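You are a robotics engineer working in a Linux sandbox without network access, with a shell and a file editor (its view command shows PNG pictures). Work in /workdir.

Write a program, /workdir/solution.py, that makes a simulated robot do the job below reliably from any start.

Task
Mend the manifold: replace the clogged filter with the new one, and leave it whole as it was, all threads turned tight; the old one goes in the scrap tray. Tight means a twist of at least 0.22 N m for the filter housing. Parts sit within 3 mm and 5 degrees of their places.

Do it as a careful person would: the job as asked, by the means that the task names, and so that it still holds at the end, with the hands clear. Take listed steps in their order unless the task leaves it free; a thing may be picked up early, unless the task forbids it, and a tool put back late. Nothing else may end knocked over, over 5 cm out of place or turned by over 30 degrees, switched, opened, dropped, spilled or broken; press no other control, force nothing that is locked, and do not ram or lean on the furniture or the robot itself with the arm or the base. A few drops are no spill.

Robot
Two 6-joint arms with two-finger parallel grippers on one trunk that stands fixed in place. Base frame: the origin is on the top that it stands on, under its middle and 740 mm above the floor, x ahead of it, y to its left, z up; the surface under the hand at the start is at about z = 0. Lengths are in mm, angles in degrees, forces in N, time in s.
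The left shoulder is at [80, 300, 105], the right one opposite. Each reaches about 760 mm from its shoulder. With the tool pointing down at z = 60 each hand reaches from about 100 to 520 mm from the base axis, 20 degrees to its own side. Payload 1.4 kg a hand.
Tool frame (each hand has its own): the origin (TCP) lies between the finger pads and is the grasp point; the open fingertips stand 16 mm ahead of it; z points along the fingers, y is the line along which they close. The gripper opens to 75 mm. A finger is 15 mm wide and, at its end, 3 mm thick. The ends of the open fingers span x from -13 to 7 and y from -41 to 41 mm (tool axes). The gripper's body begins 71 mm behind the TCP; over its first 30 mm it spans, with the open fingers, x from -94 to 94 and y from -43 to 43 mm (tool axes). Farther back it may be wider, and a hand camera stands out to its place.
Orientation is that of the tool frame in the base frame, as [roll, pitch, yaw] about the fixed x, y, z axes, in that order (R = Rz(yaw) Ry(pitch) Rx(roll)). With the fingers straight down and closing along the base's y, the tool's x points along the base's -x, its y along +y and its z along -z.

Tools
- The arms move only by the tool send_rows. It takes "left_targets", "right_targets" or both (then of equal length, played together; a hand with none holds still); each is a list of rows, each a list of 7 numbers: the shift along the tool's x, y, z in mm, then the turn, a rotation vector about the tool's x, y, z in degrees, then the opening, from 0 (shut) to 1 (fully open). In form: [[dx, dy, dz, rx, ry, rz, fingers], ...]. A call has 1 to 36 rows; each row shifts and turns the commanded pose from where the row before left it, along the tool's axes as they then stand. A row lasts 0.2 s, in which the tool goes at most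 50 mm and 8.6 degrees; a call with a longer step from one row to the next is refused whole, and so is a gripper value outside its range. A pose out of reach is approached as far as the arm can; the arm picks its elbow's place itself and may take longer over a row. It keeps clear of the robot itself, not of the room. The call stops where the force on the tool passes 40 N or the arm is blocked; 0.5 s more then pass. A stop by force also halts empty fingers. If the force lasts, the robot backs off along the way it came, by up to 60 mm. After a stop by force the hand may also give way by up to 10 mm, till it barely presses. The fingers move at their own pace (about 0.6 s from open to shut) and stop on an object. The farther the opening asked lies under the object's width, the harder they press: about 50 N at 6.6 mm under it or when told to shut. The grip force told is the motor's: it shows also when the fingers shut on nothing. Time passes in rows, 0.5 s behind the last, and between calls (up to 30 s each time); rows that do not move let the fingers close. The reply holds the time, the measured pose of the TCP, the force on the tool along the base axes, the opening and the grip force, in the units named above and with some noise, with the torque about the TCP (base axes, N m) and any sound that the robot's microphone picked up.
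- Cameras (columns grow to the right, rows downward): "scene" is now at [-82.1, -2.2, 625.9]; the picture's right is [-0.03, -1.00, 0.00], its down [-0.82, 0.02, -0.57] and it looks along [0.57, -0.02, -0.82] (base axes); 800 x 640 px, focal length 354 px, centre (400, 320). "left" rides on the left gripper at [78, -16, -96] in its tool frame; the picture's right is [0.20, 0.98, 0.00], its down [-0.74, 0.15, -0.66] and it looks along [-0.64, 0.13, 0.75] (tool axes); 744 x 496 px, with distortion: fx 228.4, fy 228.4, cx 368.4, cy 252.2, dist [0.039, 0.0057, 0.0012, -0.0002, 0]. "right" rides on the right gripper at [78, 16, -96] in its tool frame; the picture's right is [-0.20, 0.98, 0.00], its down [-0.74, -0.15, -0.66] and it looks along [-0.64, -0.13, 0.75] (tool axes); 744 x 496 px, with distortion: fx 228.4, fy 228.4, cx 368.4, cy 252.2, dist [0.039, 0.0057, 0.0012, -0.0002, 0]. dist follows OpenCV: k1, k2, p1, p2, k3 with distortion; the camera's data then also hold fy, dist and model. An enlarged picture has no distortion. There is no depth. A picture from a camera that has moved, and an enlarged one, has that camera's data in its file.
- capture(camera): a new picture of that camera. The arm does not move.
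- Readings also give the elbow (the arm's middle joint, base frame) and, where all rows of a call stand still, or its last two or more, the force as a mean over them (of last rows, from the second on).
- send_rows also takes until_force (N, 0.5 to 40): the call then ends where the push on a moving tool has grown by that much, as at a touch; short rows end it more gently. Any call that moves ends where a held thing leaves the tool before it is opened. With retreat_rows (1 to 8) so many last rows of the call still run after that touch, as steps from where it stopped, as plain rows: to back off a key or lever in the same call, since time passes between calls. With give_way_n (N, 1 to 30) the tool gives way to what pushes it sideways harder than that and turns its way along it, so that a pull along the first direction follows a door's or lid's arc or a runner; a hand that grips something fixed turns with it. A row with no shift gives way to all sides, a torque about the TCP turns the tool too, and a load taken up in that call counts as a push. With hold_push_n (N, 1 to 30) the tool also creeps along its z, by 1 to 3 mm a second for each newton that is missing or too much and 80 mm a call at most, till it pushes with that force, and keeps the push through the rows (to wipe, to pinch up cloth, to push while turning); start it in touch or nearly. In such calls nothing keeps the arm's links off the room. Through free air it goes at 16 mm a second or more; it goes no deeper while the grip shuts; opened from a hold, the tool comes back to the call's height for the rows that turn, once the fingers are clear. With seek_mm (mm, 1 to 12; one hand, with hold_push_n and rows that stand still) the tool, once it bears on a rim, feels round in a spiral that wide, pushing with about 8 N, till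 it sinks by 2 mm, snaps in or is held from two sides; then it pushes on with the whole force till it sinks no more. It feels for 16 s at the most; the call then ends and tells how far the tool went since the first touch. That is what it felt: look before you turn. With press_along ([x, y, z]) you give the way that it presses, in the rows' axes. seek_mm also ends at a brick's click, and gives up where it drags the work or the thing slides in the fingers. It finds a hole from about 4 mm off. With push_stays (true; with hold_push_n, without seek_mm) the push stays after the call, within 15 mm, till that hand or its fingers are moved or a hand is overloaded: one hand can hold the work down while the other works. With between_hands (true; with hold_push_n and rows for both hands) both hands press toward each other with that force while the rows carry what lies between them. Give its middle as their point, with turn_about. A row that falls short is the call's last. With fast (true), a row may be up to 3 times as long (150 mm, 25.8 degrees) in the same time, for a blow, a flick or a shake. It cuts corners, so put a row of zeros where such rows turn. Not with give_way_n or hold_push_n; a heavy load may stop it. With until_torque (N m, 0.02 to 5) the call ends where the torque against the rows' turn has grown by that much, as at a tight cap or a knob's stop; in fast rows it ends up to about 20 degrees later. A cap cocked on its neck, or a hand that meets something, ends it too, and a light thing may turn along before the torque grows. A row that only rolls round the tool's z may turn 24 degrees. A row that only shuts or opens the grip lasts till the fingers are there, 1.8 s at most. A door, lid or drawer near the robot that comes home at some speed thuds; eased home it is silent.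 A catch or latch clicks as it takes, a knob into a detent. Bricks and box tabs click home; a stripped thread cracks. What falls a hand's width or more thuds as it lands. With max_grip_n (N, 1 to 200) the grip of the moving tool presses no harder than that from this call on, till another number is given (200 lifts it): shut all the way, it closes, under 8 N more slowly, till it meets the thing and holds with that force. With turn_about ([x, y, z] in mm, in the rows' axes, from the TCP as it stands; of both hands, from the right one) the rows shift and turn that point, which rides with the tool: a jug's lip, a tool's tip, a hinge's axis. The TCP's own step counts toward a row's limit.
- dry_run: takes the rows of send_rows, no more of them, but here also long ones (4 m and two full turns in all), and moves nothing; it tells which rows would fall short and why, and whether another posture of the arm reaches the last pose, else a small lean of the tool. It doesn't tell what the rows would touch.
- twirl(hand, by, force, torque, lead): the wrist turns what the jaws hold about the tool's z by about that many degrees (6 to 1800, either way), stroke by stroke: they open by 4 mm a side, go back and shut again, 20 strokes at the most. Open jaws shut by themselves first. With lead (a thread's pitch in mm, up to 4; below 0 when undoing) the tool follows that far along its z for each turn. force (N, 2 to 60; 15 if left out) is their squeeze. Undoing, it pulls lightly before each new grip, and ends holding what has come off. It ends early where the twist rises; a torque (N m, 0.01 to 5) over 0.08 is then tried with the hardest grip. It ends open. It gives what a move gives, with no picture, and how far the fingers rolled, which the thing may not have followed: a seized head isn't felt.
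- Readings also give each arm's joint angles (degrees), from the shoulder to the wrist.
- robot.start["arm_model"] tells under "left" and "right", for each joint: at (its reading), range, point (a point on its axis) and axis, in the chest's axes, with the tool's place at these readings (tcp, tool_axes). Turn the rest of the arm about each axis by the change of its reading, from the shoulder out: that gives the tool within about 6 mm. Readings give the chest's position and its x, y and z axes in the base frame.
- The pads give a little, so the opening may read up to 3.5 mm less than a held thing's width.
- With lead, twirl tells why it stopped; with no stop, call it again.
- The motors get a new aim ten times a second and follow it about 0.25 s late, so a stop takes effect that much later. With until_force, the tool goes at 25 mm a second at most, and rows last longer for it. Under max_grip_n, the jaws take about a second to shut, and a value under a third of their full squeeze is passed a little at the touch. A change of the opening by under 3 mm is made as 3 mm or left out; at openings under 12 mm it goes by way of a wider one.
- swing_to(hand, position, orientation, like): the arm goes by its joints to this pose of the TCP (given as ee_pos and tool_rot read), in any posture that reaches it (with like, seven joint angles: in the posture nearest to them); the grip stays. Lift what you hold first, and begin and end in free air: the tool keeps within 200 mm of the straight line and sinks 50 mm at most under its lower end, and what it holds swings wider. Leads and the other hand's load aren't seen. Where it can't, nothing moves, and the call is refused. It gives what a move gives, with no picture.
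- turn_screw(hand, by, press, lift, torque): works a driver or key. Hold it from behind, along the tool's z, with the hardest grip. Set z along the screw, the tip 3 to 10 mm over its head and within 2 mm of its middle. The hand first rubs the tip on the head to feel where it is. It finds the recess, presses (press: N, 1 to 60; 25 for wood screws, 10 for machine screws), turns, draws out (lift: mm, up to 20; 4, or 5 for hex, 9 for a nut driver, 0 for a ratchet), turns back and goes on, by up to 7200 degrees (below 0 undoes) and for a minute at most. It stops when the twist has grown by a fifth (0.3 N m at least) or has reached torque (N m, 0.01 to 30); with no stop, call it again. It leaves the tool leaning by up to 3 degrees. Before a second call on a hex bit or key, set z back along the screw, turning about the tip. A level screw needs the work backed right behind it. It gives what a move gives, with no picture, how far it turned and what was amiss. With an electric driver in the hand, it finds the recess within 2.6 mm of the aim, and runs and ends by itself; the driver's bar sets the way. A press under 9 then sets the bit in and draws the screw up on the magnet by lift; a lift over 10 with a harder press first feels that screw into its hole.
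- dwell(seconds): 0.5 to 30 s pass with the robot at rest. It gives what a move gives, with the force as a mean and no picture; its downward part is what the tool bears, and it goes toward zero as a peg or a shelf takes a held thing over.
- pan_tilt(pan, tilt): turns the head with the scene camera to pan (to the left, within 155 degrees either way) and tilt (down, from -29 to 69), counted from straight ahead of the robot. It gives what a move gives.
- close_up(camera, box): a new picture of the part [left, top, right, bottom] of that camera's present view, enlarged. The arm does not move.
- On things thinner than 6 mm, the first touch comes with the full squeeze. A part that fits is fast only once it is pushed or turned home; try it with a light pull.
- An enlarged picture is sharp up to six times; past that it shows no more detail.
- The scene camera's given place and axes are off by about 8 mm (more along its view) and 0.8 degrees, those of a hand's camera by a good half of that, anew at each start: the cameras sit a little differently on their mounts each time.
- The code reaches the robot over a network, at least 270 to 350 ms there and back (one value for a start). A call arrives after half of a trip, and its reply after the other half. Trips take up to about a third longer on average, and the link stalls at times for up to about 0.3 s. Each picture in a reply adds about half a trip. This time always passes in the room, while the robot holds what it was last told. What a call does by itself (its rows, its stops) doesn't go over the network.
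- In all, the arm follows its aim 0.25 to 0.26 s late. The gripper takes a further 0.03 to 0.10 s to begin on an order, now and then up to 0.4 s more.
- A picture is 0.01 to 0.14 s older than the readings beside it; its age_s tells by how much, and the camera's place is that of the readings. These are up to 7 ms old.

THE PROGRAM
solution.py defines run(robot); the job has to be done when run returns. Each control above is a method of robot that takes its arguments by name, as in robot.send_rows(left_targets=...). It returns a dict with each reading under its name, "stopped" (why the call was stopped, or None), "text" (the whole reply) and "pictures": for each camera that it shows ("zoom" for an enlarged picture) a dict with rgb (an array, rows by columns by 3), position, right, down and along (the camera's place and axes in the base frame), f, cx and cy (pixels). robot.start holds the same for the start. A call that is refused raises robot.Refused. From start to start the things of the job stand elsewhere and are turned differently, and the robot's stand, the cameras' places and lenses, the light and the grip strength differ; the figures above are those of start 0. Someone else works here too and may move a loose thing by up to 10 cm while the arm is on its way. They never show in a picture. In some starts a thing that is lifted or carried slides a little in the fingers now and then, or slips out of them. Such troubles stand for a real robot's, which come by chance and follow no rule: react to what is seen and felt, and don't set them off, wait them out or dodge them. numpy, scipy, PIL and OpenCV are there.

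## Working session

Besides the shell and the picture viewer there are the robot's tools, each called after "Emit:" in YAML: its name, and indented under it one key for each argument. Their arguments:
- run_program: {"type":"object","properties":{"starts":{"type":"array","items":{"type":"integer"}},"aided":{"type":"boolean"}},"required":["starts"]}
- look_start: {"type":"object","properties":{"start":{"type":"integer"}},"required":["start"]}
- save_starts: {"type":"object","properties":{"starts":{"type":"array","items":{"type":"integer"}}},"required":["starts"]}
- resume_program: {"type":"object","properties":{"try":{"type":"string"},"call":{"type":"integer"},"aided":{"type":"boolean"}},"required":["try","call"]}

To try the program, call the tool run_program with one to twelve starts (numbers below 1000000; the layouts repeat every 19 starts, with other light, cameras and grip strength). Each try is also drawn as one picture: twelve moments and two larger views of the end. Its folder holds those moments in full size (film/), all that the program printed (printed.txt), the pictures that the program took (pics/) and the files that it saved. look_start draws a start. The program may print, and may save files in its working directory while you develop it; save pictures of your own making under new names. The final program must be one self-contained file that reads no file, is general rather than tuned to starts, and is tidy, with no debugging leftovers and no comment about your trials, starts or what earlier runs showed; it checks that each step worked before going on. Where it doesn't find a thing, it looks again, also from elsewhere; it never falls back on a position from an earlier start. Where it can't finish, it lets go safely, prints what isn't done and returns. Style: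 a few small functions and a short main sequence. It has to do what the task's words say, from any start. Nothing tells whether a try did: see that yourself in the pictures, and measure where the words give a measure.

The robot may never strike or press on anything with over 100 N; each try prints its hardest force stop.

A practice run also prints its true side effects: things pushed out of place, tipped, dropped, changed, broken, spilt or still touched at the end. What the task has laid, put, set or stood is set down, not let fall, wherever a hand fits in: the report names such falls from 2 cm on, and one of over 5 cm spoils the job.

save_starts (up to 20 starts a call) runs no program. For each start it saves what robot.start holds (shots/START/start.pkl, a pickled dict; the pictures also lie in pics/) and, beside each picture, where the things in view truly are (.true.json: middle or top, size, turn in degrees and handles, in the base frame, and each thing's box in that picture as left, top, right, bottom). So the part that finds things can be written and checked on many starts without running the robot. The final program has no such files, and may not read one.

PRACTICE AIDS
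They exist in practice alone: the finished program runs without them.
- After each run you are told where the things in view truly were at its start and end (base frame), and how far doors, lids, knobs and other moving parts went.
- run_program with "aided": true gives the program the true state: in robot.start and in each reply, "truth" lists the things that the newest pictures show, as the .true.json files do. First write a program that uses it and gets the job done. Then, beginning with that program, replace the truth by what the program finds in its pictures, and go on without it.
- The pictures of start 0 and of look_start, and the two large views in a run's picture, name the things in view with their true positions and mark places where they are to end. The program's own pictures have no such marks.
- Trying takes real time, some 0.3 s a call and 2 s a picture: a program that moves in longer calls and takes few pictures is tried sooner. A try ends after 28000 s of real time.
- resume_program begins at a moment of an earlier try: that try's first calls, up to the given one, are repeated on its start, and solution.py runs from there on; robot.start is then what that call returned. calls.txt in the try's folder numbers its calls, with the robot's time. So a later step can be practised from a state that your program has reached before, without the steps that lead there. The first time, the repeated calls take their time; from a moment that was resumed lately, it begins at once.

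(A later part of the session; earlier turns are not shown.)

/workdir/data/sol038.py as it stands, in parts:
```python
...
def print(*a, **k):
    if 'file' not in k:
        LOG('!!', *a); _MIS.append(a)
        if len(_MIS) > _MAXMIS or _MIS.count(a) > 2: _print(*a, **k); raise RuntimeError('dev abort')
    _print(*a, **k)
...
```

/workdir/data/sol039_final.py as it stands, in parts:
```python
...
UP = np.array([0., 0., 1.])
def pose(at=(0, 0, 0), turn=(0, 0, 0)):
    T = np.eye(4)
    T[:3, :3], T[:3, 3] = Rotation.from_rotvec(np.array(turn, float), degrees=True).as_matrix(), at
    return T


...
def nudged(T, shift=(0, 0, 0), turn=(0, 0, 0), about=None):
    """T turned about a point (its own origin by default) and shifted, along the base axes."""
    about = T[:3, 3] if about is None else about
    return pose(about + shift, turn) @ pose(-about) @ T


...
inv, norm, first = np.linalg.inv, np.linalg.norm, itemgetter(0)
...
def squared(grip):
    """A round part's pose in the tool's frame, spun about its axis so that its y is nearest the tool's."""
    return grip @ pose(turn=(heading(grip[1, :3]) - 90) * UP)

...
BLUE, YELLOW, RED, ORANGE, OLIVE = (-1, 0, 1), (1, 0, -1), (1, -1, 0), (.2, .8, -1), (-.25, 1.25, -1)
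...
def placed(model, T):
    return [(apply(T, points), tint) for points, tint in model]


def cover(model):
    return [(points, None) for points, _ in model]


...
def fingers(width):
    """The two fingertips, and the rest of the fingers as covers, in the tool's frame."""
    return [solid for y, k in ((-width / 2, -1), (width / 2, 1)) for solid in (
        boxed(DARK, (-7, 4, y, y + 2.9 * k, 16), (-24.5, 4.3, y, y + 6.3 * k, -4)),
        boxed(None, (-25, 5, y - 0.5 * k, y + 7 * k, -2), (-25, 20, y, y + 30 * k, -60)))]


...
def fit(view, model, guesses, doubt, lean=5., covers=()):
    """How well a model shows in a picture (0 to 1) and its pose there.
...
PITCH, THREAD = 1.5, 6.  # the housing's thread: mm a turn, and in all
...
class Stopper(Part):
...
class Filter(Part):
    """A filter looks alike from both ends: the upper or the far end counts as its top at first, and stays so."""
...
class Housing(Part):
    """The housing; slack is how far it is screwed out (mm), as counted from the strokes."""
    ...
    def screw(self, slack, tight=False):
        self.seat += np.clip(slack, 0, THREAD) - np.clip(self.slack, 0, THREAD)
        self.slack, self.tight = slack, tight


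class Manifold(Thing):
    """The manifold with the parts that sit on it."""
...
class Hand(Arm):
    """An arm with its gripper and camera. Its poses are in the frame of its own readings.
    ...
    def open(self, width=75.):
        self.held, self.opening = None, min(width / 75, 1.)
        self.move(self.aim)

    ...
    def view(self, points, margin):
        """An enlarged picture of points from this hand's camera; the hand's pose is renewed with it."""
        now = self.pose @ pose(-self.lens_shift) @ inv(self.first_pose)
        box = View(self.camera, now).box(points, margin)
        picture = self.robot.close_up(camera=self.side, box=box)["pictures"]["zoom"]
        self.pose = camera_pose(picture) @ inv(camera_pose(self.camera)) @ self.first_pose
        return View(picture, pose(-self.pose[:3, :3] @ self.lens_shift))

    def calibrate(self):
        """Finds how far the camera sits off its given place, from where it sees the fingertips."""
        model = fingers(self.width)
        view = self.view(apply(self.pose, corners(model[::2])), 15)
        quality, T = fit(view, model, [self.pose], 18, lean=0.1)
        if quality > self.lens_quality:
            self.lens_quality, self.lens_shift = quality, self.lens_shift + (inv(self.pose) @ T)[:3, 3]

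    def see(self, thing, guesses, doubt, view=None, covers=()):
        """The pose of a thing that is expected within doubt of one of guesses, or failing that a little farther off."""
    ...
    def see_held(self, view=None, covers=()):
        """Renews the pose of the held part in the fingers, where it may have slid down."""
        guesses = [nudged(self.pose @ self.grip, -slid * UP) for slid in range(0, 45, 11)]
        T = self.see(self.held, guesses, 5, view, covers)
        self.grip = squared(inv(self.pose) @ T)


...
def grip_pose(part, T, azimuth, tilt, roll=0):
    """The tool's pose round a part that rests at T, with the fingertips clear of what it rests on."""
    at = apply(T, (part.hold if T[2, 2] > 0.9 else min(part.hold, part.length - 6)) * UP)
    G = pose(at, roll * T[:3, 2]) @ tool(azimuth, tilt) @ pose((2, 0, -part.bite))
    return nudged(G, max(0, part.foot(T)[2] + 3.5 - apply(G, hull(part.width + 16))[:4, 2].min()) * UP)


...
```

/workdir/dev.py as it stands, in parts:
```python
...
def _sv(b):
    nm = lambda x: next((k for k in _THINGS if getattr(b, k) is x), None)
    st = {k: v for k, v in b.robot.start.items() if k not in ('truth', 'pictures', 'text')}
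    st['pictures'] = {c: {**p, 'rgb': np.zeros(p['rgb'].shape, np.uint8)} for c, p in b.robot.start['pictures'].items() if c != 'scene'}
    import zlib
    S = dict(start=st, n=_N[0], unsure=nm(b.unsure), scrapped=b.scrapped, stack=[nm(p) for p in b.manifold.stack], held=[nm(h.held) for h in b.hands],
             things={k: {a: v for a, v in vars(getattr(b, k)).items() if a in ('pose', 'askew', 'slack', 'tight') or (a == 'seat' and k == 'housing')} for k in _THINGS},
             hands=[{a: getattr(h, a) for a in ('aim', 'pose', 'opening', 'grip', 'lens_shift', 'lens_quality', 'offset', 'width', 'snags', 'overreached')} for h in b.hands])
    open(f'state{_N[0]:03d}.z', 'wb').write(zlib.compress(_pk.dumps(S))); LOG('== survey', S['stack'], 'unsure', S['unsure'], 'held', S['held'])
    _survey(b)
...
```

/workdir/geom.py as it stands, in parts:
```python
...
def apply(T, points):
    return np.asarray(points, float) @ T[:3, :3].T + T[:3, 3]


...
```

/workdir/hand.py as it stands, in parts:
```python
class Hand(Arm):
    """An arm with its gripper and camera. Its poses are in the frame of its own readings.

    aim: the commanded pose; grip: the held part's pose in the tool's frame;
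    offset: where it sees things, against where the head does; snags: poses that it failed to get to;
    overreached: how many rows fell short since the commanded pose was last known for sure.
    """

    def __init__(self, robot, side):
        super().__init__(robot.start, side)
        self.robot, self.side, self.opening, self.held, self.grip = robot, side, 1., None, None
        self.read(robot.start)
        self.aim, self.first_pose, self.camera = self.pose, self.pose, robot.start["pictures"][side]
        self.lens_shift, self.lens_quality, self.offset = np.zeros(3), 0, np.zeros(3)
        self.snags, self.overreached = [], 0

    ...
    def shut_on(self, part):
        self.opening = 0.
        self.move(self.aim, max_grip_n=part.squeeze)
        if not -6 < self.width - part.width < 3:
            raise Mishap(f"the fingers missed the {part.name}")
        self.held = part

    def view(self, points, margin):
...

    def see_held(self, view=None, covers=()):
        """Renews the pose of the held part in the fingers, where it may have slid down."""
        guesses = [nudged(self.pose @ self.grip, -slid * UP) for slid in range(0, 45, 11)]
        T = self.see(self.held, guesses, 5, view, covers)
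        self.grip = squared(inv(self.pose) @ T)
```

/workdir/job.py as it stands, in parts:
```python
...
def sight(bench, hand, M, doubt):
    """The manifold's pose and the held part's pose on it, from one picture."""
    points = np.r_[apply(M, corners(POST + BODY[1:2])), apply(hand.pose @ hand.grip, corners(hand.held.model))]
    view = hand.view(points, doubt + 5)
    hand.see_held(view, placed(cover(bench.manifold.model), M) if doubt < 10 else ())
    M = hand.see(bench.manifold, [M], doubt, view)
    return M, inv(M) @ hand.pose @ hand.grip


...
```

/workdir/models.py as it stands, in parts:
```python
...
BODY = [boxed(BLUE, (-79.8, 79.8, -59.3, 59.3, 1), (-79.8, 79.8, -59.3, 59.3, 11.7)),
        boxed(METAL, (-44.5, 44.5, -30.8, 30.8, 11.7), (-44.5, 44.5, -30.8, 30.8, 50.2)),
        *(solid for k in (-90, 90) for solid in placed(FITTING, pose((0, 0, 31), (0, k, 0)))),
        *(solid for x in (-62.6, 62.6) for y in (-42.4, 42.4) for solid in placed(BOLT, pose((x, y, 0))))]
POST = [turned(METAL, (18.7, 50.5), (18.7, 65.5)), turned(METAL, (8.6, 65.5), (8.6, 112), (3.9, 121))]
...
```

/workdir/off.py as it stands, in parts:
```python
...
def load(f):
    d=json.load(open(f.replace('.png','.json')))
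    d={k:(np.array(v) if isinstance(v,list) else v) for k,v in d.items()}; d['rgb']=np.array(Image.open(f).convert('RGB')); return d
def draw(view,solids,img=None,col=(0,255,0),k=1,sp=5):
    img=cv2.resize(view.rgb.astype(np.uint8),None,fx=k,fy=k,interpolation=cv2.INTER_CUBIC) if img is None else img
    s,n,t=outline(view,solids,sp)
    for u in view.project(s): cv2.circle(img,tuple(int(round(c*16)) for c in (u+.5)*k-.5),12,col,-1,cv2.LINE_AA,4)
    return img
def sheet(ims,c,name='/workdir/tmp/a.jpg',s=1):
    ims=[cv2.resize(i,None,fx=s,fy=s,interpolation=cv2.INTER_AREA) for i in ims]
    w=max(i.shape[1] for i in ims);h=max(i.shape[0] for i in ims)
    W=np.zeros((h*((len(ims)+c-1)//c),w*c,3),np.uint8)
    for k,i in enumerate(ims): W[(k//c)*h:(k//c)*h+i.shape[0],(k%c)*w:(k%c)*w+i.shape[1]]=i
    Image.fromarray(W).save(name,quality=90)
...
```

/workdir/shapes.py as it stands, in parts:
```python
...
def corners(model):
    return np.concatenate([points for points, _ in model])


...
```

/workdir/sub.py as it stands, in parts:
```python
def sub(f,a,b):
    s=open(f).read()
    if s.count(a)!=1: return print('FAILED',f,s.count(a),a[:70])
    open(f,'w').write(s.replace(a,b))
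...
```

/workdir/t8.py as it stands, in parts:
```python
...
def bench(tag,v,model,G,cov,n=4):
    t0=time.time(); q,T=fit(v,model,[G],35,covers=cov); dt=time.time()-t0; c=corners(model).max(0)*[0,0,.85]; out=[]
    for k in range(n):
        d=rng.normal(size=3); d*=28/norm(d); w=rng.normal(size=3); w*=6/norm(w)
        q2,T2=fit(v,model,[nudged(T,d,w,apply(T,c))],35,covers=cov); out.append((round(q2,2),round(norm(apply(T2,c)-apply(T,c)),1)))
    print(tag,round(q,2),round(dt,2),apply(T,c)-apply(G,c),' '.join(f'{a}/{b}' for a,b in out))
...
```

View /workdir/tmp/a.jpg

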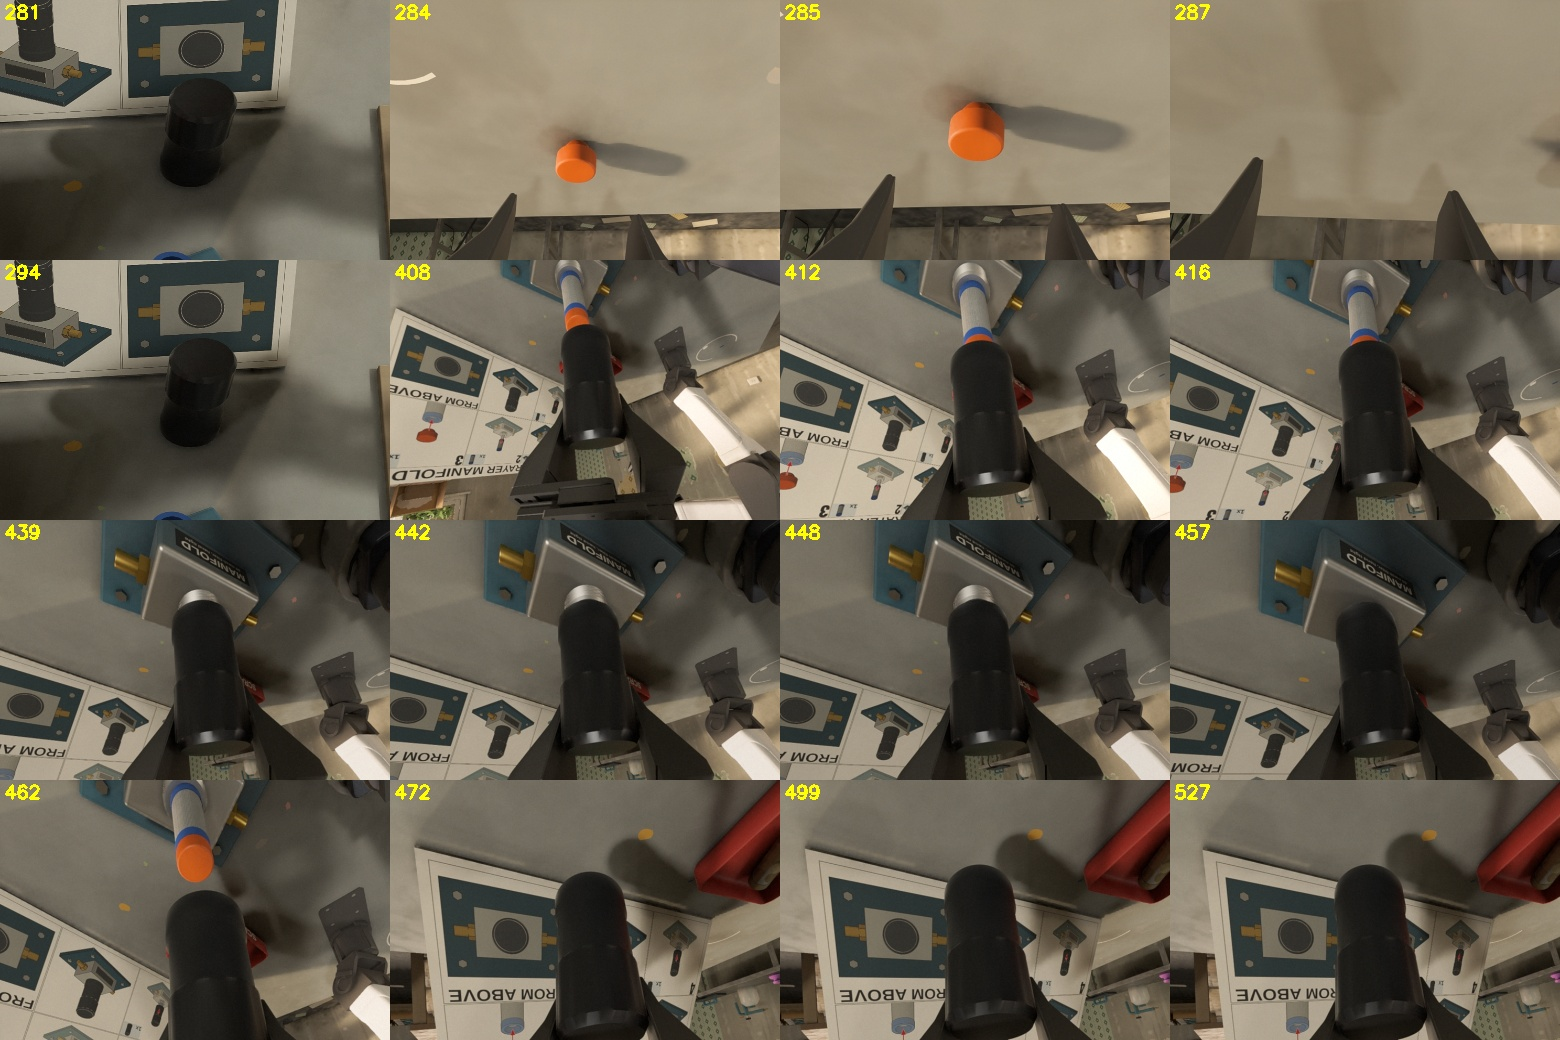

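```bash
cd /workdir && cat runs/051_start233/pics/457_zoom.json | head -c 700; echo; cat runs/051_start233/pics/000_right.json | head -c 700; echo; cat off.py | head -60; cat ov.py
```

```text
{"position": [110.4, -163.8, 183.7], "right": [-0.8055, 0.5892, 0.0627], "down": [0.2989, 0.3126, 0.9016], "along": [0.5117, 0.745, -0.428], "f": 361.4, "cx": 394.7, "cy": 380.9, "age_s": 0.037}
{"position": [322.6, -280.1, 225.4], "right": [0.2063, 0.9784, -0.011], "down": [0.7516, -0.1513, 0.6421], "along": [0.6265, -0.1407, -0.7666], "f": 228.4, "cx": 368.4, "cy": 252.2, "fy": 228.4, "dist": [0.039, 0.0057, 0.0012, -0.0002, 0], "model": "radial", "age_s": 0.035}
# offline helpers
import pickle,json,glob,os
for f in ('head','geom','shapes','models','vision','things','arm','hand','bench','job'):
    if os.path.exists(f'/workdir/{f}.py'): exec(open(f'/workdir/{f}.py').read())
np.set_printoptions(precision=2,suppress=True,linewidth=200)
from PIL import Image
def load(f):
    d=json.load(open(f.replace('.png','.json')))
    d={k:(np.array(v) if isinstance(v,list) else v) for k,v in d.items()}; d['rgb']=np.array(Image.open(f).convert('RGB')); return d
def draw(view,solids,img=None,col=(0,255,0),k=1,sp=5):
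    img=cv2.resize(view.rgb.astype(np.uint8),None,fx=k,fy=k,interpolation=cv2.INTER_CUBIC) if img is None else img
    s,n,t=outline(view,solids,sp)
    for u in view.project(s): cv2.circle(img,tuple(int(round(c*16)) for c in (u+.5)*k-.5),12,col,-1,cv2.LINE_AA,4)
    return img
def sheet(ims,c,name='/workdir/tmp/a.jpg',s=1):
    ims=[cv2.resize(i,None,fx=s,fy=s,interpolation=cv2.INTER_AREA) for i in ims]
    w=max(i.shape[1] for i in ims);h=max(i.shape[0] for i in ims)
    W=np.zeros((h*((len(ims)+c-1)//c),w*c,3),np.uint8)
    for k,i in enumerate(ims): W[(k//c)*h:(k//c)*h+i.shape[0],(k%c)*w:(k%c)*w+i.shape[1]]=i
    Image.fromarray(W).save(name,quality=90)
def toolpose(p,R):
    T=np.eye(4);T[:3,:3]=R;T[:3,3]=p;return T
def tilt(T): return np.degrees(np.arccos(np.clip(T[2,2],-1,1)))
def tune(make,p0,sig,items,rounds=5,reach=4,lean=5):
    """fit shape parameters; items = [view, T, covers, kwargs]"""
    p=np.array(p0,float)
    for rd in range(rounds):
        Js=[];rs=[]
        for it in items:
            v=it[0]; q,it[1]=fit(v,make(p,**it[3]),[it[1]],doubt=4,lean=lean,covers=it[2]); T=it[1]
            sol=placed(make(p,**it[3]),T)
            sp,n,t=outline(v,sol+list(it[2]),4)
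            tg,off,w=edges(v,sp,n,t,reach); w=w/np.sqrt(1+(off/1.5)**2)
            # which solid a spot belongs to, through support functions
            def sup(sol): 
                return np.stack([(v.project(P)@n.T).max(0) for P,_ in sol],1)
            S0=sup(sol); own=np.abs(S0-(v.project(sp)*n).sum(1)[:,None]).argmin(1); ix=np.arange(len(sp))
            J=[]
            for i in range(len(p)):
                d=p.copy(); d[i]+=.2
                s2=placed(make(d,**it[3]),T)
                col=np.zeros(len(sp))
                for j,((P0,_),(P1,_)) in enumerate(zip(sol,s2)):
                    mk=own==j
                    if not mk.any() or np.allclose(P0,P1): continue
                    U0,U1=v.project(P0),v.project(P1); h=U0@n[mk].T; near=h>h.max(0)-.05
                    D=np.linalg.norm(P0[:,None]-sp[mk][None],axis=2); W=near/(D+1e-3); W/=W.sum(0)
                    col[mk]=(W*((U1-U0)@n[mk].T)).sum(0)/.2
                J.append(col)
            Jp=np.stack([((v.project(apply(nudged(np.eye(4),e[:3],e[3:],T[:3,3]),sp))-v.project(sp))*n).sum(1)/.1 for e in np.eye(6)*.1],1)*w[:,None]
            J=np.array(J).T*w[:,None]; r=off*w
            Q=np.linalg.solve(Jp.T@Jp+np.diag([1e-2]*3+[4/lean**2]*3),Jp.T)
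            Js.append(J-Jp@(Q@J)); rs.append(r-Jp@(Q@r))
        J=np.vstack(Js);r=np.concatenate(rs); L=np.diag(3/np.array(sig,float))**2
        p+=np.linalg.solve(J.T@J+L,J.T@r-L@(p-p0))
        print(rd,p,'rms',r.std().round(3))
    return p
# usage: ov.py RUN cols scale call...   overlays of the fits made on those calls' pictures
import sys
from off import *
def fits(run):
    d=glob.glob(f'/workdir/runs/{int(run.split("_")[0]):03d}_start{run.split("_")[1] if "_" in run else "*"}')[0]; out=[]
    for n,who,vv,model,guesses,doubt,lean,covers,q,T in pickle.load(open(d+'/fits.pkl','rb')):
        v=View.__new__(View); v.__dict__.update(vv); v.smooth={}; v.file=f'{d}/v{n:03d}.jpg'
        out.append(dict(n=n,who=who,v=v,model=model,guesses=guesses,doubt=doubt,lean=lean,covers=covers,q=q,T=T))
    return out
def pic(f): f['v'].rgb=cv2.imread(f['v'].file)[...,::-1].astype(np.float32); return f['v']
if __name__=='__main__':
    F=fits(sys.argv[1]); ims=[]
    for n in [int(a) for a in sys.argv[4:]] or sorted({f['n'] for f in F}):
        im=None; txt=f'{n}'
        for f in F:
            if f['n']==n: im=draw(pic(f),placed(f['model'],f['T'])+f['covers'],im,sp=7); txt+=f" {f['who'].split('/')[-2:][0]} {f['q']:.2f}"
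        if im is not None: im=cv2.resize(im,(744,744*im.shape[0]//im.shape[1]))[:520].copy(); cv2.putText(im,txt,(5,28),0,.9,(255,255,0),2); ims.append(im)
    sheet(ims,int(sys.argv[2]),s=float(sys.argv[3]))
```

Emit:
save_starts:
  starts: [233,224]

```text
shots/233: start.pkl, pics/000_scene.true.json, pics/000_right.true.json, pics/000_left.true.json
shots/224: start.pkl, pics/000_scene.true.json, pics/000_right.true.json, pics/000_left.true.json
```

```bash
cd /workdir && cat > t38.py <<'EOF'
from off import *
import sys
class R:
    start=pickle.load(open('shots/233/start.pkl','rb')); nxt=None
    def close_up(s,**k): return {'pictures':{'zoom':load(f'runs/051_start233/pics/{s.nxt:03d}_zoom.png')}}
r=R(); h=Hand(r,'right')
for n in (4,7): r.nxt=n; h.calibrate()
print(h.lens_shift,h.lens_quality)
H=Housing(); H.screw(THREAD); S=Stopper(); N=Filter("new filter", BLUE, None, (-0.22, 0.42, -0.1), 20); man=Manifold(N,S)
h.held=H; h.width=48.9; h.grip=squared(inv(grip_pose(H,pose(),0,30))); g0=h.grip
M=pose((165,-72,0),(0,0,-65+90)); ims=[]
for n in (403,408,412,416,439,442,448,457,462,472,499,527):
    r.nxt=n; v=h.view(np.zeros((3,3))+1,0)
    cov=placed(cover(man.model),M) if 410<n<470 else []
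    allc=cov+placed(cover(fingers(h.width+2)),h.pose)
    qs=[fit(v,H.model,[nudged(h.pose@g0,-s*UP)],5,5,allc)[0] for s in range(0,45,11)]
    try: h.see_held(v,cov); ok=''
    except Mishap as e: ok='MISHAP'
    print(n,np.array(qs),'slid',(h.pose@h.grip)[:3,3]-(h.pose@g0)[:3,3],ok)
    if 405<n<470:
        try: M=h.see(man,[M,M@pose(turn=90*UP)] if n==408 else [M],35 if n==408 else 5,v); print('   on manifold',(inv(M)@h.pose@h.grip)[:3,3])
        except Mishap: print('no manifold')
    ims.append(draw(v,placed(H.model,h.pose@h.grip)+allc,np.clip(255*(v.rgb/255)**.6,0,255).astype(np.uint8)))
sheet(ims[6:],3,s=.66)
EOF
python3 t38.py
```

```text
[-3.18  0.15  6.62] 0.5806024921359597
403 [0.69 0.67 0.4  0.34 0.31] slid [-0.05 -1.25 -4.78] 
408 [0.66 0.65 0.48 0.45 0.36] slid [ 0.12 -1.5  -4.72] 
   on manifold [  2.1    3.54 179.73]
412 [0.64 0.66 0.43 0.43 0.28] slid [ 1.17 -1.12 -4.85] 
   on manifold [ -2.37   0.55 160.45]
416 [0.63 0.64 0.42 0.31 0.28] slid [ 1.04 -1.3  -4.81] 
   on manifold [  0.45   0.39 158.24]
439 [0.66 0.66 0.4  0.35 0.34] slid [ 0.98 -1.3  -4.76] 
   on manifold [-1.    2.07 74.38]
442 [0.62 0.62 0.37 0.32 0.39] slid [ 0.71 -1.21 -4.85] 
   on manifold [-0.48 -1.07 75.55]
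448 [0.6  0.6  0.37 0.31 0.37] slid [ 1.04 -1.16 -4.89] 
   on manifold [-0.39 -0.87 76.46]
457 [0.51 0.59 0.49 0.48 0.52] slid [ -0.97 -14.25 -59.44] 
   on manifold [-5.87  7.47  2.29]
462 [0.75 0.73 0.41 0.32 0.26] slid [ -1.54 -14.54 -59.36] MISHAP
   on manifold [ -6.37   8.02 149.87]
472 [0.78 0.79 0.78 0.27 0.28] slid [  2.53  -2.8  -61.01] MISHAP
499 [0.6  0.77 0.77 0.42 0.28] slid [  2.64  -2.59 -61.02] MISHAP
527 [0.75 0.76 0.76 0.39 0.29] slid [  2.62  -2.68 -61.01] MISHAP
```

View /workdir/tmp/a.jpg

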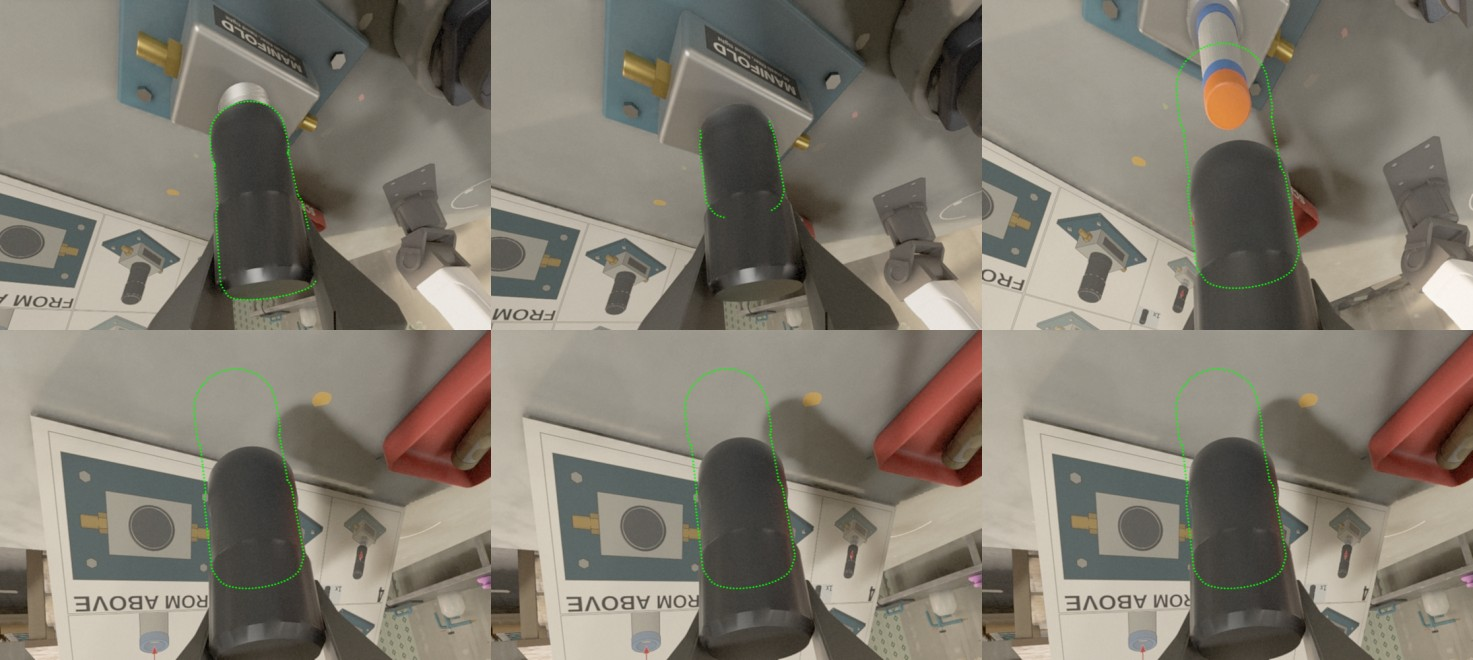

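```bash
cd /workdir && mkdir -p old5 && cp head.py geom.py shapes.py models.py vision.py things.py arm.py hand.py bench.py job.py main.py old5/ && cat sub.py && cat > ed.py <<'EOF'
from sub import *
sub('hand.py', '''    aim: the commanded pose; grip: the held part's pose in the tool's frame;
''', '''    aim: the commanded pose; grip, first_grip: the held part's pose in the tool's frame, now and as it was taken;
''')
sub('hand.py', '''        self.robot, self.side, self.opening, self.held, self.grip = robot, side, 1., None, None
''', '''        self.robot, self.side, self.opening = robot, side, 1.
        self.held, self.grip, self.first_grip = None, None, None
''')
sub('hand.py', '''        self.held = part
''', '''        self.held, self.first_grip = part, self.grip
''')
sub('hand.py', '''    def see_held(self, view=None, covers=()):
        """Renews the pose of the held part in the fingers, where it may have slid down."""
        guesses = [nudged(self.pose @ self.grip, -slid * UP) for slid in range(0, 45, 11)]
        T = self.see(self.held, guesses, 5, view, covers)
''', '''    def see_held(self, view=None, covers=(), room=np.inf):
        """Renews the pose of the held part in the fingers, where it may have slid down as far as there is room."""
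        guesses = [nudged(self.pose @ self.grip, -slid * UP) for slid in range(0, 45, 11) if slid <= max(room, 0)]
        T = self.see(self.held, guesses + [self.pose @ self.first_grip], 5, view, covers)
''')
sub('job.py', '''    points = np.r_[apply(M, corners(POST + BODY[1:2])), apply(hand.pose @ hand.grip, corners(hand.held.model))]
    view = hand.view(points, doubt + 5)
    hand.see_held(view, placed(cover(bench.manifold.model), M) if doubt < 10 else ())
''', '''    part, P = hand.held, hand.pose @ hand.grip
    view = hand.view(np.r_[apply(M, corners(POST + BODY[1:2])), apply(P, corners(part.model))], doubt + 5)
    covers = placed(cover(bench.manifold.model), M) if doubt < 10 else ()
    hand.see_held(view, covers, room=(inv(M) @ P)[2, 3] - part.seat + doubt)
''')
EOF
python3 ed.py && sed -i "s/'opening', 'grip', 'lens_shift'/'opening', 'grip', 'first_grip', 'lens_shift'/" dev.py && sed -i 's/g0=h.grip$/g0=h.first_grip=h.grip/; s/try: h.see_held(v,cov); ok/try: h.see_held(v,cov,(inv(M)@h.pose@h.grip)[2,3]-H.seat+5 if 410<n<470 and len(sys.argv)<2 else np.inf); ok/' t38.py && python3 t38.py | tail -9; echo "-- without the room limit (way back only):"; python3 t38.py x | tail -7; ./build.sh dev
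```

```text
def sub(f,a,b):
    s=open(f).read()
    if s.count(a)!=1: return print('FAILED',f,s.count(a),a[:70])
    open(f,'w').write(s.replace(a,b))
def between(f,a,b,new):
    s=open(f).read(); i=s.find(a); j=s.find(b,i) if b else len(s)
    if i<0 or j<0: return print('FAILED',f,i,j,a[:50])
    open(f,'w').write(s[:i]+new+s[j:])
448 [0.6  0.6  0.37 0.31 0.37] slid [ 0.64 -1.51 -4.74] 
   on manifold [-0.56 -0.37 76.59]
457 [0.51 0.59 0.49 0.48 0.52] slid [ 2.28 -1.1  -4.37] 
   on manifold [ 0.06  0.76 58.29]
462 [0.75 0.73 0.41 0.32 0.26] slid [ 2.87  1.57 -5.16] 
   on manifold [  1.64  -2.99 205.64]
472 [0.78 0.79 0.78 0.27 0.28] slid [  4.73   2.95 -12.13] 
499 [0.6  0.77 0.77 0.42 0.28] slid [  3.84   2.39 -16.64] 
527 [0.75 0.76 0.76 0.39 0.29] slid [  3.86   2.38 -16.68] 
-- without the room limit (way back only):
457 [0.51 0.59 0.49 0.48 0.52] slid [ -2.54 -15.76 -60.56] 
   on manifold [-6.53  9.48  1.05]
462 [0.75 0.73 0.41 0.32 0.26] slid [ 3.46  1.81 -7.13] 
   on manifold [  1.82  -3.66 203.68]
472 [0.78 0.79 0.78 0.27 0.28] slid [  4.82   3.01 -12.14] 
499 [0.6  0.77 0.77 0.42 0.28] slid [  3.86   2.42 -16.63] 
527 [0.75 0.76 0.76 0.39 0.29] slid [  3.88   2.39 -16.68] 
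1364 solution.py
```

Emit:
run_program:
  starts: [233,224,223,206,236,237,238,239,240,241,242,243]
  aided: true

```text
start 233: the program ran to its end; ended at 894 s after 478 calls; force stops 0; side effects: none; picture: runs/053_start233/film.png
truly, at the start (base frame, mm): sprayer manifold middle [154.0, -64.0, 61.0], turned -65.0 degrees; new filter middle [293.0, -298.0, 44.0], turned 149.0 degrees; filter housing middle [154.0, -64.0, 104.0], turned -65.0 degrees; scrap tray inside top [260.0, 144.0, 4.0], turned -82.0 degrees; sprayer parts board middle [295.0, -353.0, 12.0], turned -97.0 degrees; scrap tray middle [260.0, 144.0, 15.0], turned -82.0 degrees; sprayer leaflet middle [494.0, 22.0, 133.0], turned -87.0 degrees
truly, at the end (base frame, mm): sprayer manifold middle [154.0, -64.0, 61.0], turned -65.0 degrees; filter housing middle [154.0, -64.0, 104.0], turned -112.0 degrees; clogged filter middle [272.0, 147.0, 17.0], turned -51.0 degrees; scrap tray inside top [260.0, 144.0, 4.0], turned -82.0 degrees; sprayer parts board middle [295.0, -353.0, 12.0], turned -97.0 degrees; scrap tray middle [260.0, 144.0, 15.0], turned -82.0 degrees
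Looking again: the stopper rests otherwise than it seemed.
The manifold is mended.

start 224: the program ran to its end; ended at 940 s after 494 calls; force stops 0; side effects: none; picture: runs/053_start224/film.png
truly, at the start (base frame, mm): sprayer manifold middle [194.0, -83.0, 61.0], turned -90.0 degrees; new filter middle [312.0, -328.0, 44.0], turned 16.0 degrees; filter housing middle [194.0, -83.0, 104.0], turned -90.0 degrees; scrap tray inside top [335.0, 209.0, 4.0], turned -100.0 degrees; scrap tray middle [335.0, 209.0, 15.0], turned -100.0 degrees; sprayer parts board middle [255.0, -315.0, 12.0], turned -104.0 degrees; sprayer leaflet middle [551.0, -98.0, 133.0], turned -91.0 degrees
truly, at the end (base frame, mm): sprayer manifold middle [194.0, -83.0, 61.0], turned -90.0 degrees; filter housing middle [194.0, -83.0, 104.0], turned -108.0 degrees; clogged filter middle [339.0, 223.0, 17.0], turned 156.0 degrees; scrap tray inside top [335.0, 209.0, 4.0], turned -100.0 degrees; sprayer parts board middle [255.0, -315.0, 12.0], turned -104.0 degrees; scrap tray middle [335.0, 209.0, 15.0], turned -100.0 degrees
The manifold is mended.

start 223: the program ran to its end; ended at 946 s after 500 calls; force stops 0; side effects: none; picture: runs/053_start223/film.png
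truly, at the start (base frame, mm): sprayer manifold middle [249.0, 37.0, 61.0], turned -116.0 degrees; new filter middle [324.0, -245.0, 44.0], turned -170.0 degrees; filter housing middle [249.0, 37.0, 104.0], turned -116.0 degrees; scrap tray inside top [233.0, 244.0, 4.0], turned -89.0 degrees; scrap tray middle [233.0, 244.0, 15.0], turned -89.0 degrees; sprayer parts board middle [249.0, -192.0, 12.0], turned -101.0 degrees; sprayer leaflet middle [501.0, -16.0, 133.0], turned -89.0 degrees
truly, at the end (base frame, mm): sprayer manifold middle [249.0, 37.0, 61.0], turned -116.0 degrees; filter housing middle [249.0, 37.0, 104.0], turned -133.0 degrees; clogged filter middle [241.0, 250.0, 17.0], turned 148.0 degrees; scrap tray inside top [233.0, 244.0, 4.0], turned -89.0 degrees; scrap tray middle [233.0, 244.0, 15.0], turned -89.0 degrees; sprayer parts board middle [249.0, -192.0, 12.0], turned -101.0 degrees; laser level switch middle [320.0, -820.0, 147.0], turned to -10.0 degrees (shut -10.0, open 10.0); laser level middle [320.0, -820.0, 95.0], turned 90.0 degrees
truly, parts that move: laser level switch turns from -10 (shut) to 10 (open) degrees: -10 at the start, -10 to -10 on the way, -10 at the end
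The manifold is mended.

start 206: the program ran to its end; ended at 1132 s after 598 calls; force stops 0; side effects: none; picture: runs/053_start206/film.png
truly, at the start (base frame, mm): sprayer manifold middle [273.0, 22.0, 61.0], turned -73.0 degrees; new filter middle [372.0, -220.0, 13.0], turned -82.0 degrees; filter housing middle [273.0, 22.0, 104.0], turned -73.0 degrees; scrap tray inside top [244.0, 232.0, 4.0], turned -110.0 degrees; sprayer parts board middle [241.0, -273.0, 12.0], turned -84.0 degrees; scrap tray middle [244.0, 232.0, 15.0], turned -110.0 degrees; sprayer leaflet middle [523.0, 125.0, 133.0], turned -83.0 degrees
truly, at the end (base frame, mm): sprayer manifold middle [274.0, 22.0, 61.0], turned -73.0 degrees; filter housing middle [274.0, 22.0, 104.0], turned -109.0 degrees; clogged filter middle [248.0, 238.0, 17.0], turned 149.0 degrees; scrap tray inside top [244.0, 232.0, 4.0], turned -110.0 degrees; sprayer parts board middle [240.0, -273.0, 12.0], turned -84.0 degrees; scrap tray middle [244.0, 232.0, 15.0], turned -110.0 degrees; laser level switch middle [320.0, -820.0, 147.0], turned to -10.0 degrees (shut -10.0, open 10.0); laser level middle [320.0, -820.0, 95.0], turned 90.0 degrees; sprayer leaflet middle [523.0, 125.0, 133.0], turned -83.0 degrees
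truly, parts that move: laser level switch turns from -10 (shut) to 10 (open) degrees: -10 at the start, -10 to -10 on the way, -10 at the end; pendulum lock turns from -10 (shut) to 10 (open) degrees: -10 at the start, -10 to -10 on the way, -10 at the end
The manifold is mended.

start 236: the program ran to its end; ended at 971 s after 583 calls; force stops 0; side effects: none; picture: runs/053_start236/film.png
truly, at the start (base frame, mm): sprayer manifold middle [188.0, -11.0, 61.0], turned -114.0 degrees; new filter middle [425.0, -247.0, 13.0], turned -94.0 degrees; filter housing middle [188.0, -11.0, 104.0], turned -114.0 degrees; scrap tray inside top [374.0, 225.0, 4.0], turned -68.0 degrees; scrap tray middle [374.0, 225.0, 15.0], turned -68.0 degrees; sprayer parts board middle [279.0, -285.0, 12.0], turned -93.0 degrees; sprayer leaflet middle [587.0, 4.0, 133.0], turned -93.0 degrees
truly, at the end (base frame, mm): sprayer manifold middle [189.0, -11.0, 61.0], turned -113.0 degrees; filter housing middle [189.0, -11.0, 104.0], turned -90.0 degrees; clogged filter middle [379.0, 211.0, 17.0], turned -1.0 degrees; scrap tray inside top [374.0, 225.0, 4.0], turned -68.0 degrees; sprayer parts board middle [279.0, -284.0, 12.0], turned -93.0 degrees; scrap tray middle [374.0, 225.0, 15.0], turned -68.0 degrees
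The manifold is mended.

start 237: the program ran to its end; ended at 842 s after 486 calls; force stops 0; side effects: none; picture: runs/053_start237/film.png
truly, at the start (base frame, mm): sprayer manifold middle [256.0, 39.0, 61.0], turned -62.0 degrees; new filter middle [392.0, -229.0, 44.0], turned 159.0 degrees; filter housing middle [256.0, 39.0, 104.0], turned -62.0 degrees; scrap tray inside top [327.0, 295.0, 4.0], turned -83.0 degrees; scrap tray middle [327.0, 295.0, 15.0], turned -83.0 degrees; sprayer parts board middle [316.0, -211.0, 12.0], turned -89.0 degrees; sprayer leaflet middle [558.0, 64.0, 133.0], turned -93.0 degrees
truly, at the end (base frame, mm): sprayer manifold middle [256.0, 39.0, 61.0], turned -62.0 degrees; filter housing middle [256.0, 39.0, 104.0], turned -34.0 degrees; clogged filter middle [327.0, 309.0, 17.0], turned 170.0 degrees; scrap tray inside top [327.0, 295.0, 4.0], turned -83.0 degrees; scrap tray middle [327.0, 295.0, 15.0], turned -83.0 degrees; sprayer parts board middle [316.0, -211.0, 12.0], turned -89.0 degrees; laser level middle [370.0, -770.0, 95.0], turned 90.0 degrees
truly, parts that move: laser level switch turns from -10 (shut) to 10 (open) degrees: -10 at the start, -10 to -10 on the way, -10 at the end
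The manifold is mended.

start 238: the program ran to its end; ended at 997 s after 523 calls; force stops 0; side effects: none; picture: runs/053_start238/film.png
truly, at the start (base frame, mm): sprayer manifold middle [315.0, 23.0, 61.0], turned -130.0 degrees; new filter middle [341.0, -256.0, 44.0], turned 39.0 degrees; filter housing middle [315.0, 23.0, 104.0], turned -130.0 degrees; scrap tray inside top [349.0, 258.0, 4.0], turned -66.0 degrees; scrap tray middle [349.0, 258.0, 15.0], turned -66.0 degrees; sprayer parts board middle [338.0, -318.0, 12.0], turned -113.0 degrees; sprayer leaflet middle [568.0, 50.0, 133.0], turned -88.0 degrees
truly, at the end (base frame, mm): sprayer manifold middle [315.0, 23.0, 61.0], turned -130.0 degrees; filter housing middle [315.0, 23.0, 104.0], turned -78.0 degrees; clogged filter middle [346.0, 271.0, 17.0], turned 167.0 degrees; scrap tray inside top [349.0, 258.0, 4.0], turned -66.0 degrees; sprayer parts board middle [338.0, -318.0, 12.0], turned -113.0 degrees; scrap tray middle [349.0, 258.0, 15.0], turned -66.0 degrees
The manifold is mended.

start 239: the program ran to its end; ended at 877 s after 505 calls; force stops 0; side effects: none; picture: runs/053_start239/film.png
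truly, at the start (base frame, mm): sprayer manifold middle [243.0, -4.0, 61.0], turned -100.0 degrees; new filter middle [312.0, -314.0, 44.0], turned -137.0 degrees; filter housing middle [243.0, -4.0, 104.0], turned -100.0 degrees; scrap tray inside top [326.0, 204.0, 4.0], turned -120.0 degrees; scrap tray middle [326.0, 204.0, 15.0], turned -120.0 degrees; sprayer parts board middle [276.0, -322.0, 12.0], turned -75.0 degrees; sprayer leaflet middle [556.0, -79.0, 133.0], turned -88.0 degrees
truly, at the end (base frame, mm): sprayer manifold middle [243.0, -4.0, 61.0], turned -100.0 degrees; filter housing middle [243.0, -4.0, 104.0], turned -115.0 degrees; clogged filter middle [335.0, 220.0, 17.0], turned 142.0 degrees; scrap tray inside top [326.0, 204.0, 4.0], turned -120.0 degrees; sprayer parts board middle [276.0, -322.0, 12.0], turned -75.0 degrees; scrap tray middle [326.0, 204.0, 15.0], turned -120.0 degrees; laser level switch middle [370.0, -870.0, 147.0], turned to -10.0 degrees (shut -10.0, open 10.0)
truly, parts that move: laser level switch turns from -10 (shut) to 10 (open) degrees: -10 at the start, -10 to -10 on the way, -10 at the end
The manifold is mended.

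start 240: the program ran to its end; ended at 878 s after 482 calls; force stops 0; side effects: none; picture: runs/053_start240/film.png
truly, at the start (base frame, mm): sprayer manifold middle [244.0, -9.0, 61.0], turned -71.0 degrees; new filter middle [435.0, -217.0, 35.0], turned -96.0 degrees; filter housing middle [244.0, -9.0, 104.0], turned -71.0 degrees; scrap tray inside top [342.0, 261.0, 4.0], turned -97.0 degrees; scrap tray middle [342.0, 261.0, 15.0], turned -97.0 degrees; sprayer parts board middle [287.0, -312.0, 12.0], turned -97.0 degrees; sprayer leaflet middle [584.0, -74.0, 133.0], turned -91.0 degrees
truly, at the end (base frame, mm): sprayer manifold middle [244.0, -9.0, 61.0], turned -71.0 degrees; filter housing middle [244.0, -9.0, 104.0], turned -39.0 degrees; clogged filter middle [348.0, 250.0, 17.0], turned -3.0 degrees; scrap tray inside top [342.0, 261.0, 4.0], turned -97.0 degrees; sprayer parts board middle [287.0, -312.0, 12.0], turned -97.0 degrees; scrap tray middle [342.0, 261.0, 15.0], turned -97.0 degrees
truly, parts that move: laser level switch turns from -10 (shut) to 10 (open) degrees: -10 at the start, -10 to -10 on the way, -10 at the end
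The manifold is mended.

start 241: the program ran to its end; ended at 958 s after 557 calls; force stops 0; side effects: none; picture: runs/053_start241/film.png
truly, at the start (base frame, mm): sprayer manifold middle [327.0, -41.0, 61.0], turned -66.0 degrees; new filter middle [362.0, -258.0, 44.0], turned -49.0 degrees; filter housing middle [327.0, -41.0, 104.0], turned -66.0 degrees; scrap tray inside top [340.0, 256.0, 4.0], turned -79.0 degrees; scrap tray middle [340.0, 256.0, 15.0], turned -79.0 degrees; sprayer parts board middle [325.0, -274.0, 12.0], turned -101.0 degrees; sprayer leaflet middle [590.0, 45.0, 133.0], turned -88.0 degrees
truly, at the end (base frame, mm): sprayer manifold middle [327.0, -41.0, 61.0], turned -67.0 degrees; filter housing middle [327.0, -41.0, 104.0], turned -22.0 degrees; clogged filter middle [343.0, 247.0, 17.0], turned -1.0 degrees; scrap tray inside top [340.0, 256.0, 4.0], turned -79.0 degrees; sprayer parts board middle [325.0, -274.0, 12.0], turned -101.0 degrees; scrap tray middle [340.0, 256.0, 15.0], turned -79.0 degrees
Looking again: the housing slipped out of the fingers.
The manifold is mended.

start 242: the program ran to its end; ended at 950 s after 498 calls; force stops 0; side effects: none; picture: runs/053_start242/film.png
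truly, at the start (base frame, mm): sprayer manifold middle [249.0, 37.0, 61.0], turned -116.0 degrees; new filter middle [324.0, -245.0, 44.0], turned -170.0 degrees; filter housing middle [249.0, 37.0, 104.0], turned -116.0 degrees; scrap tray inside top [233.0, 244.0, 4.0], turned -89.0 degrees; scrap tray middle [233.0, 244.0, 15.0], turned -89.0 degrees; sprayer parts board middle [249.0, -192.0, 12.0], turned -101.0 degrees; sprayer leaflet middle [501.0, -16.0, 133.0], turned -89.0 degrees
truly, at the end (base frame, mm): sprayer manifold middle [249.0, 38.0, 61.0], turned -116.0 degrees; filter housing middle [249.0, 38.0, 104.0], turned -91.0 degrees; clogged filter middle [244.0, 247.0, 17.0], turned 148.0 degrees; scrap tray inside top [233.0, 244.0, 4.0], turned -89.0 degrees; scrap tray middle [233.0, 244.0, 15.0], turned -89.0 degrees; sprayer parts board middle [249.0, -192.0, 12.0], turned -101.0 degrees; laser level switch middle [320.0, -820.0, 147.0], turned to -10.0 degrees (shut -10.0, open 10.0); laser level middle [320.0, -820.0, 95.0], turned 90.0 degrees
truly, parts that move: laser level switch turns from -10 (shut) to 10 (open) degrees: -10 at the start, -10 to -10 on the way, -10 at the end
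Looking again: the stopper rests otherwise than it seemed.
The manifold is mended.

start 243: the program ran to its end; ended at 951 s after 512 calls; force stops 0; side effects: none; picture: runs/053_start243/film.png
truly, at the start (base frame, mm): sprayer manifold middle [194.0, -83.0, 61.0], turned -90.0 degrees; new filter middle [312.0, -328.0, 44.0], turned 16.0 degrees; filter housing middle [194.0, -83.0, 104.0], turned -90.0 degrees; scrap tray inside top [335.0, 209.0, 4.0], turned -100.0 degrees; scrap tray middle [335.0, 209.0, 15.0], turned -100.0 degrees; sprayer parts board middle [255.0, -315.0, 12.0], turned -104.0 degrees; sprayer leaflet middle [551.0, -98.0, 133.0], turned -91.0 degrees
truly, at the end (base frame, mm): sprayer manifold middle [194.0, -83.0, 61.0], turned -90.0 degrees; filter housing middle [194.0, -83.0, 104.0], turned -99.0 degrees; clogged filter middle [339.0, 219.0, 17.0], turned 156.0 degrees; scrap tray inside top [335.0, 209.0, 4.0], turned -100.0 degrees; sprayer parts board middle [255.0, -315.0, 12.0], turned -104.0 degrees; scrap tray middle [335.0, 209.0, 15.0], turned -100.0 degrees
The manifold is mended.
```

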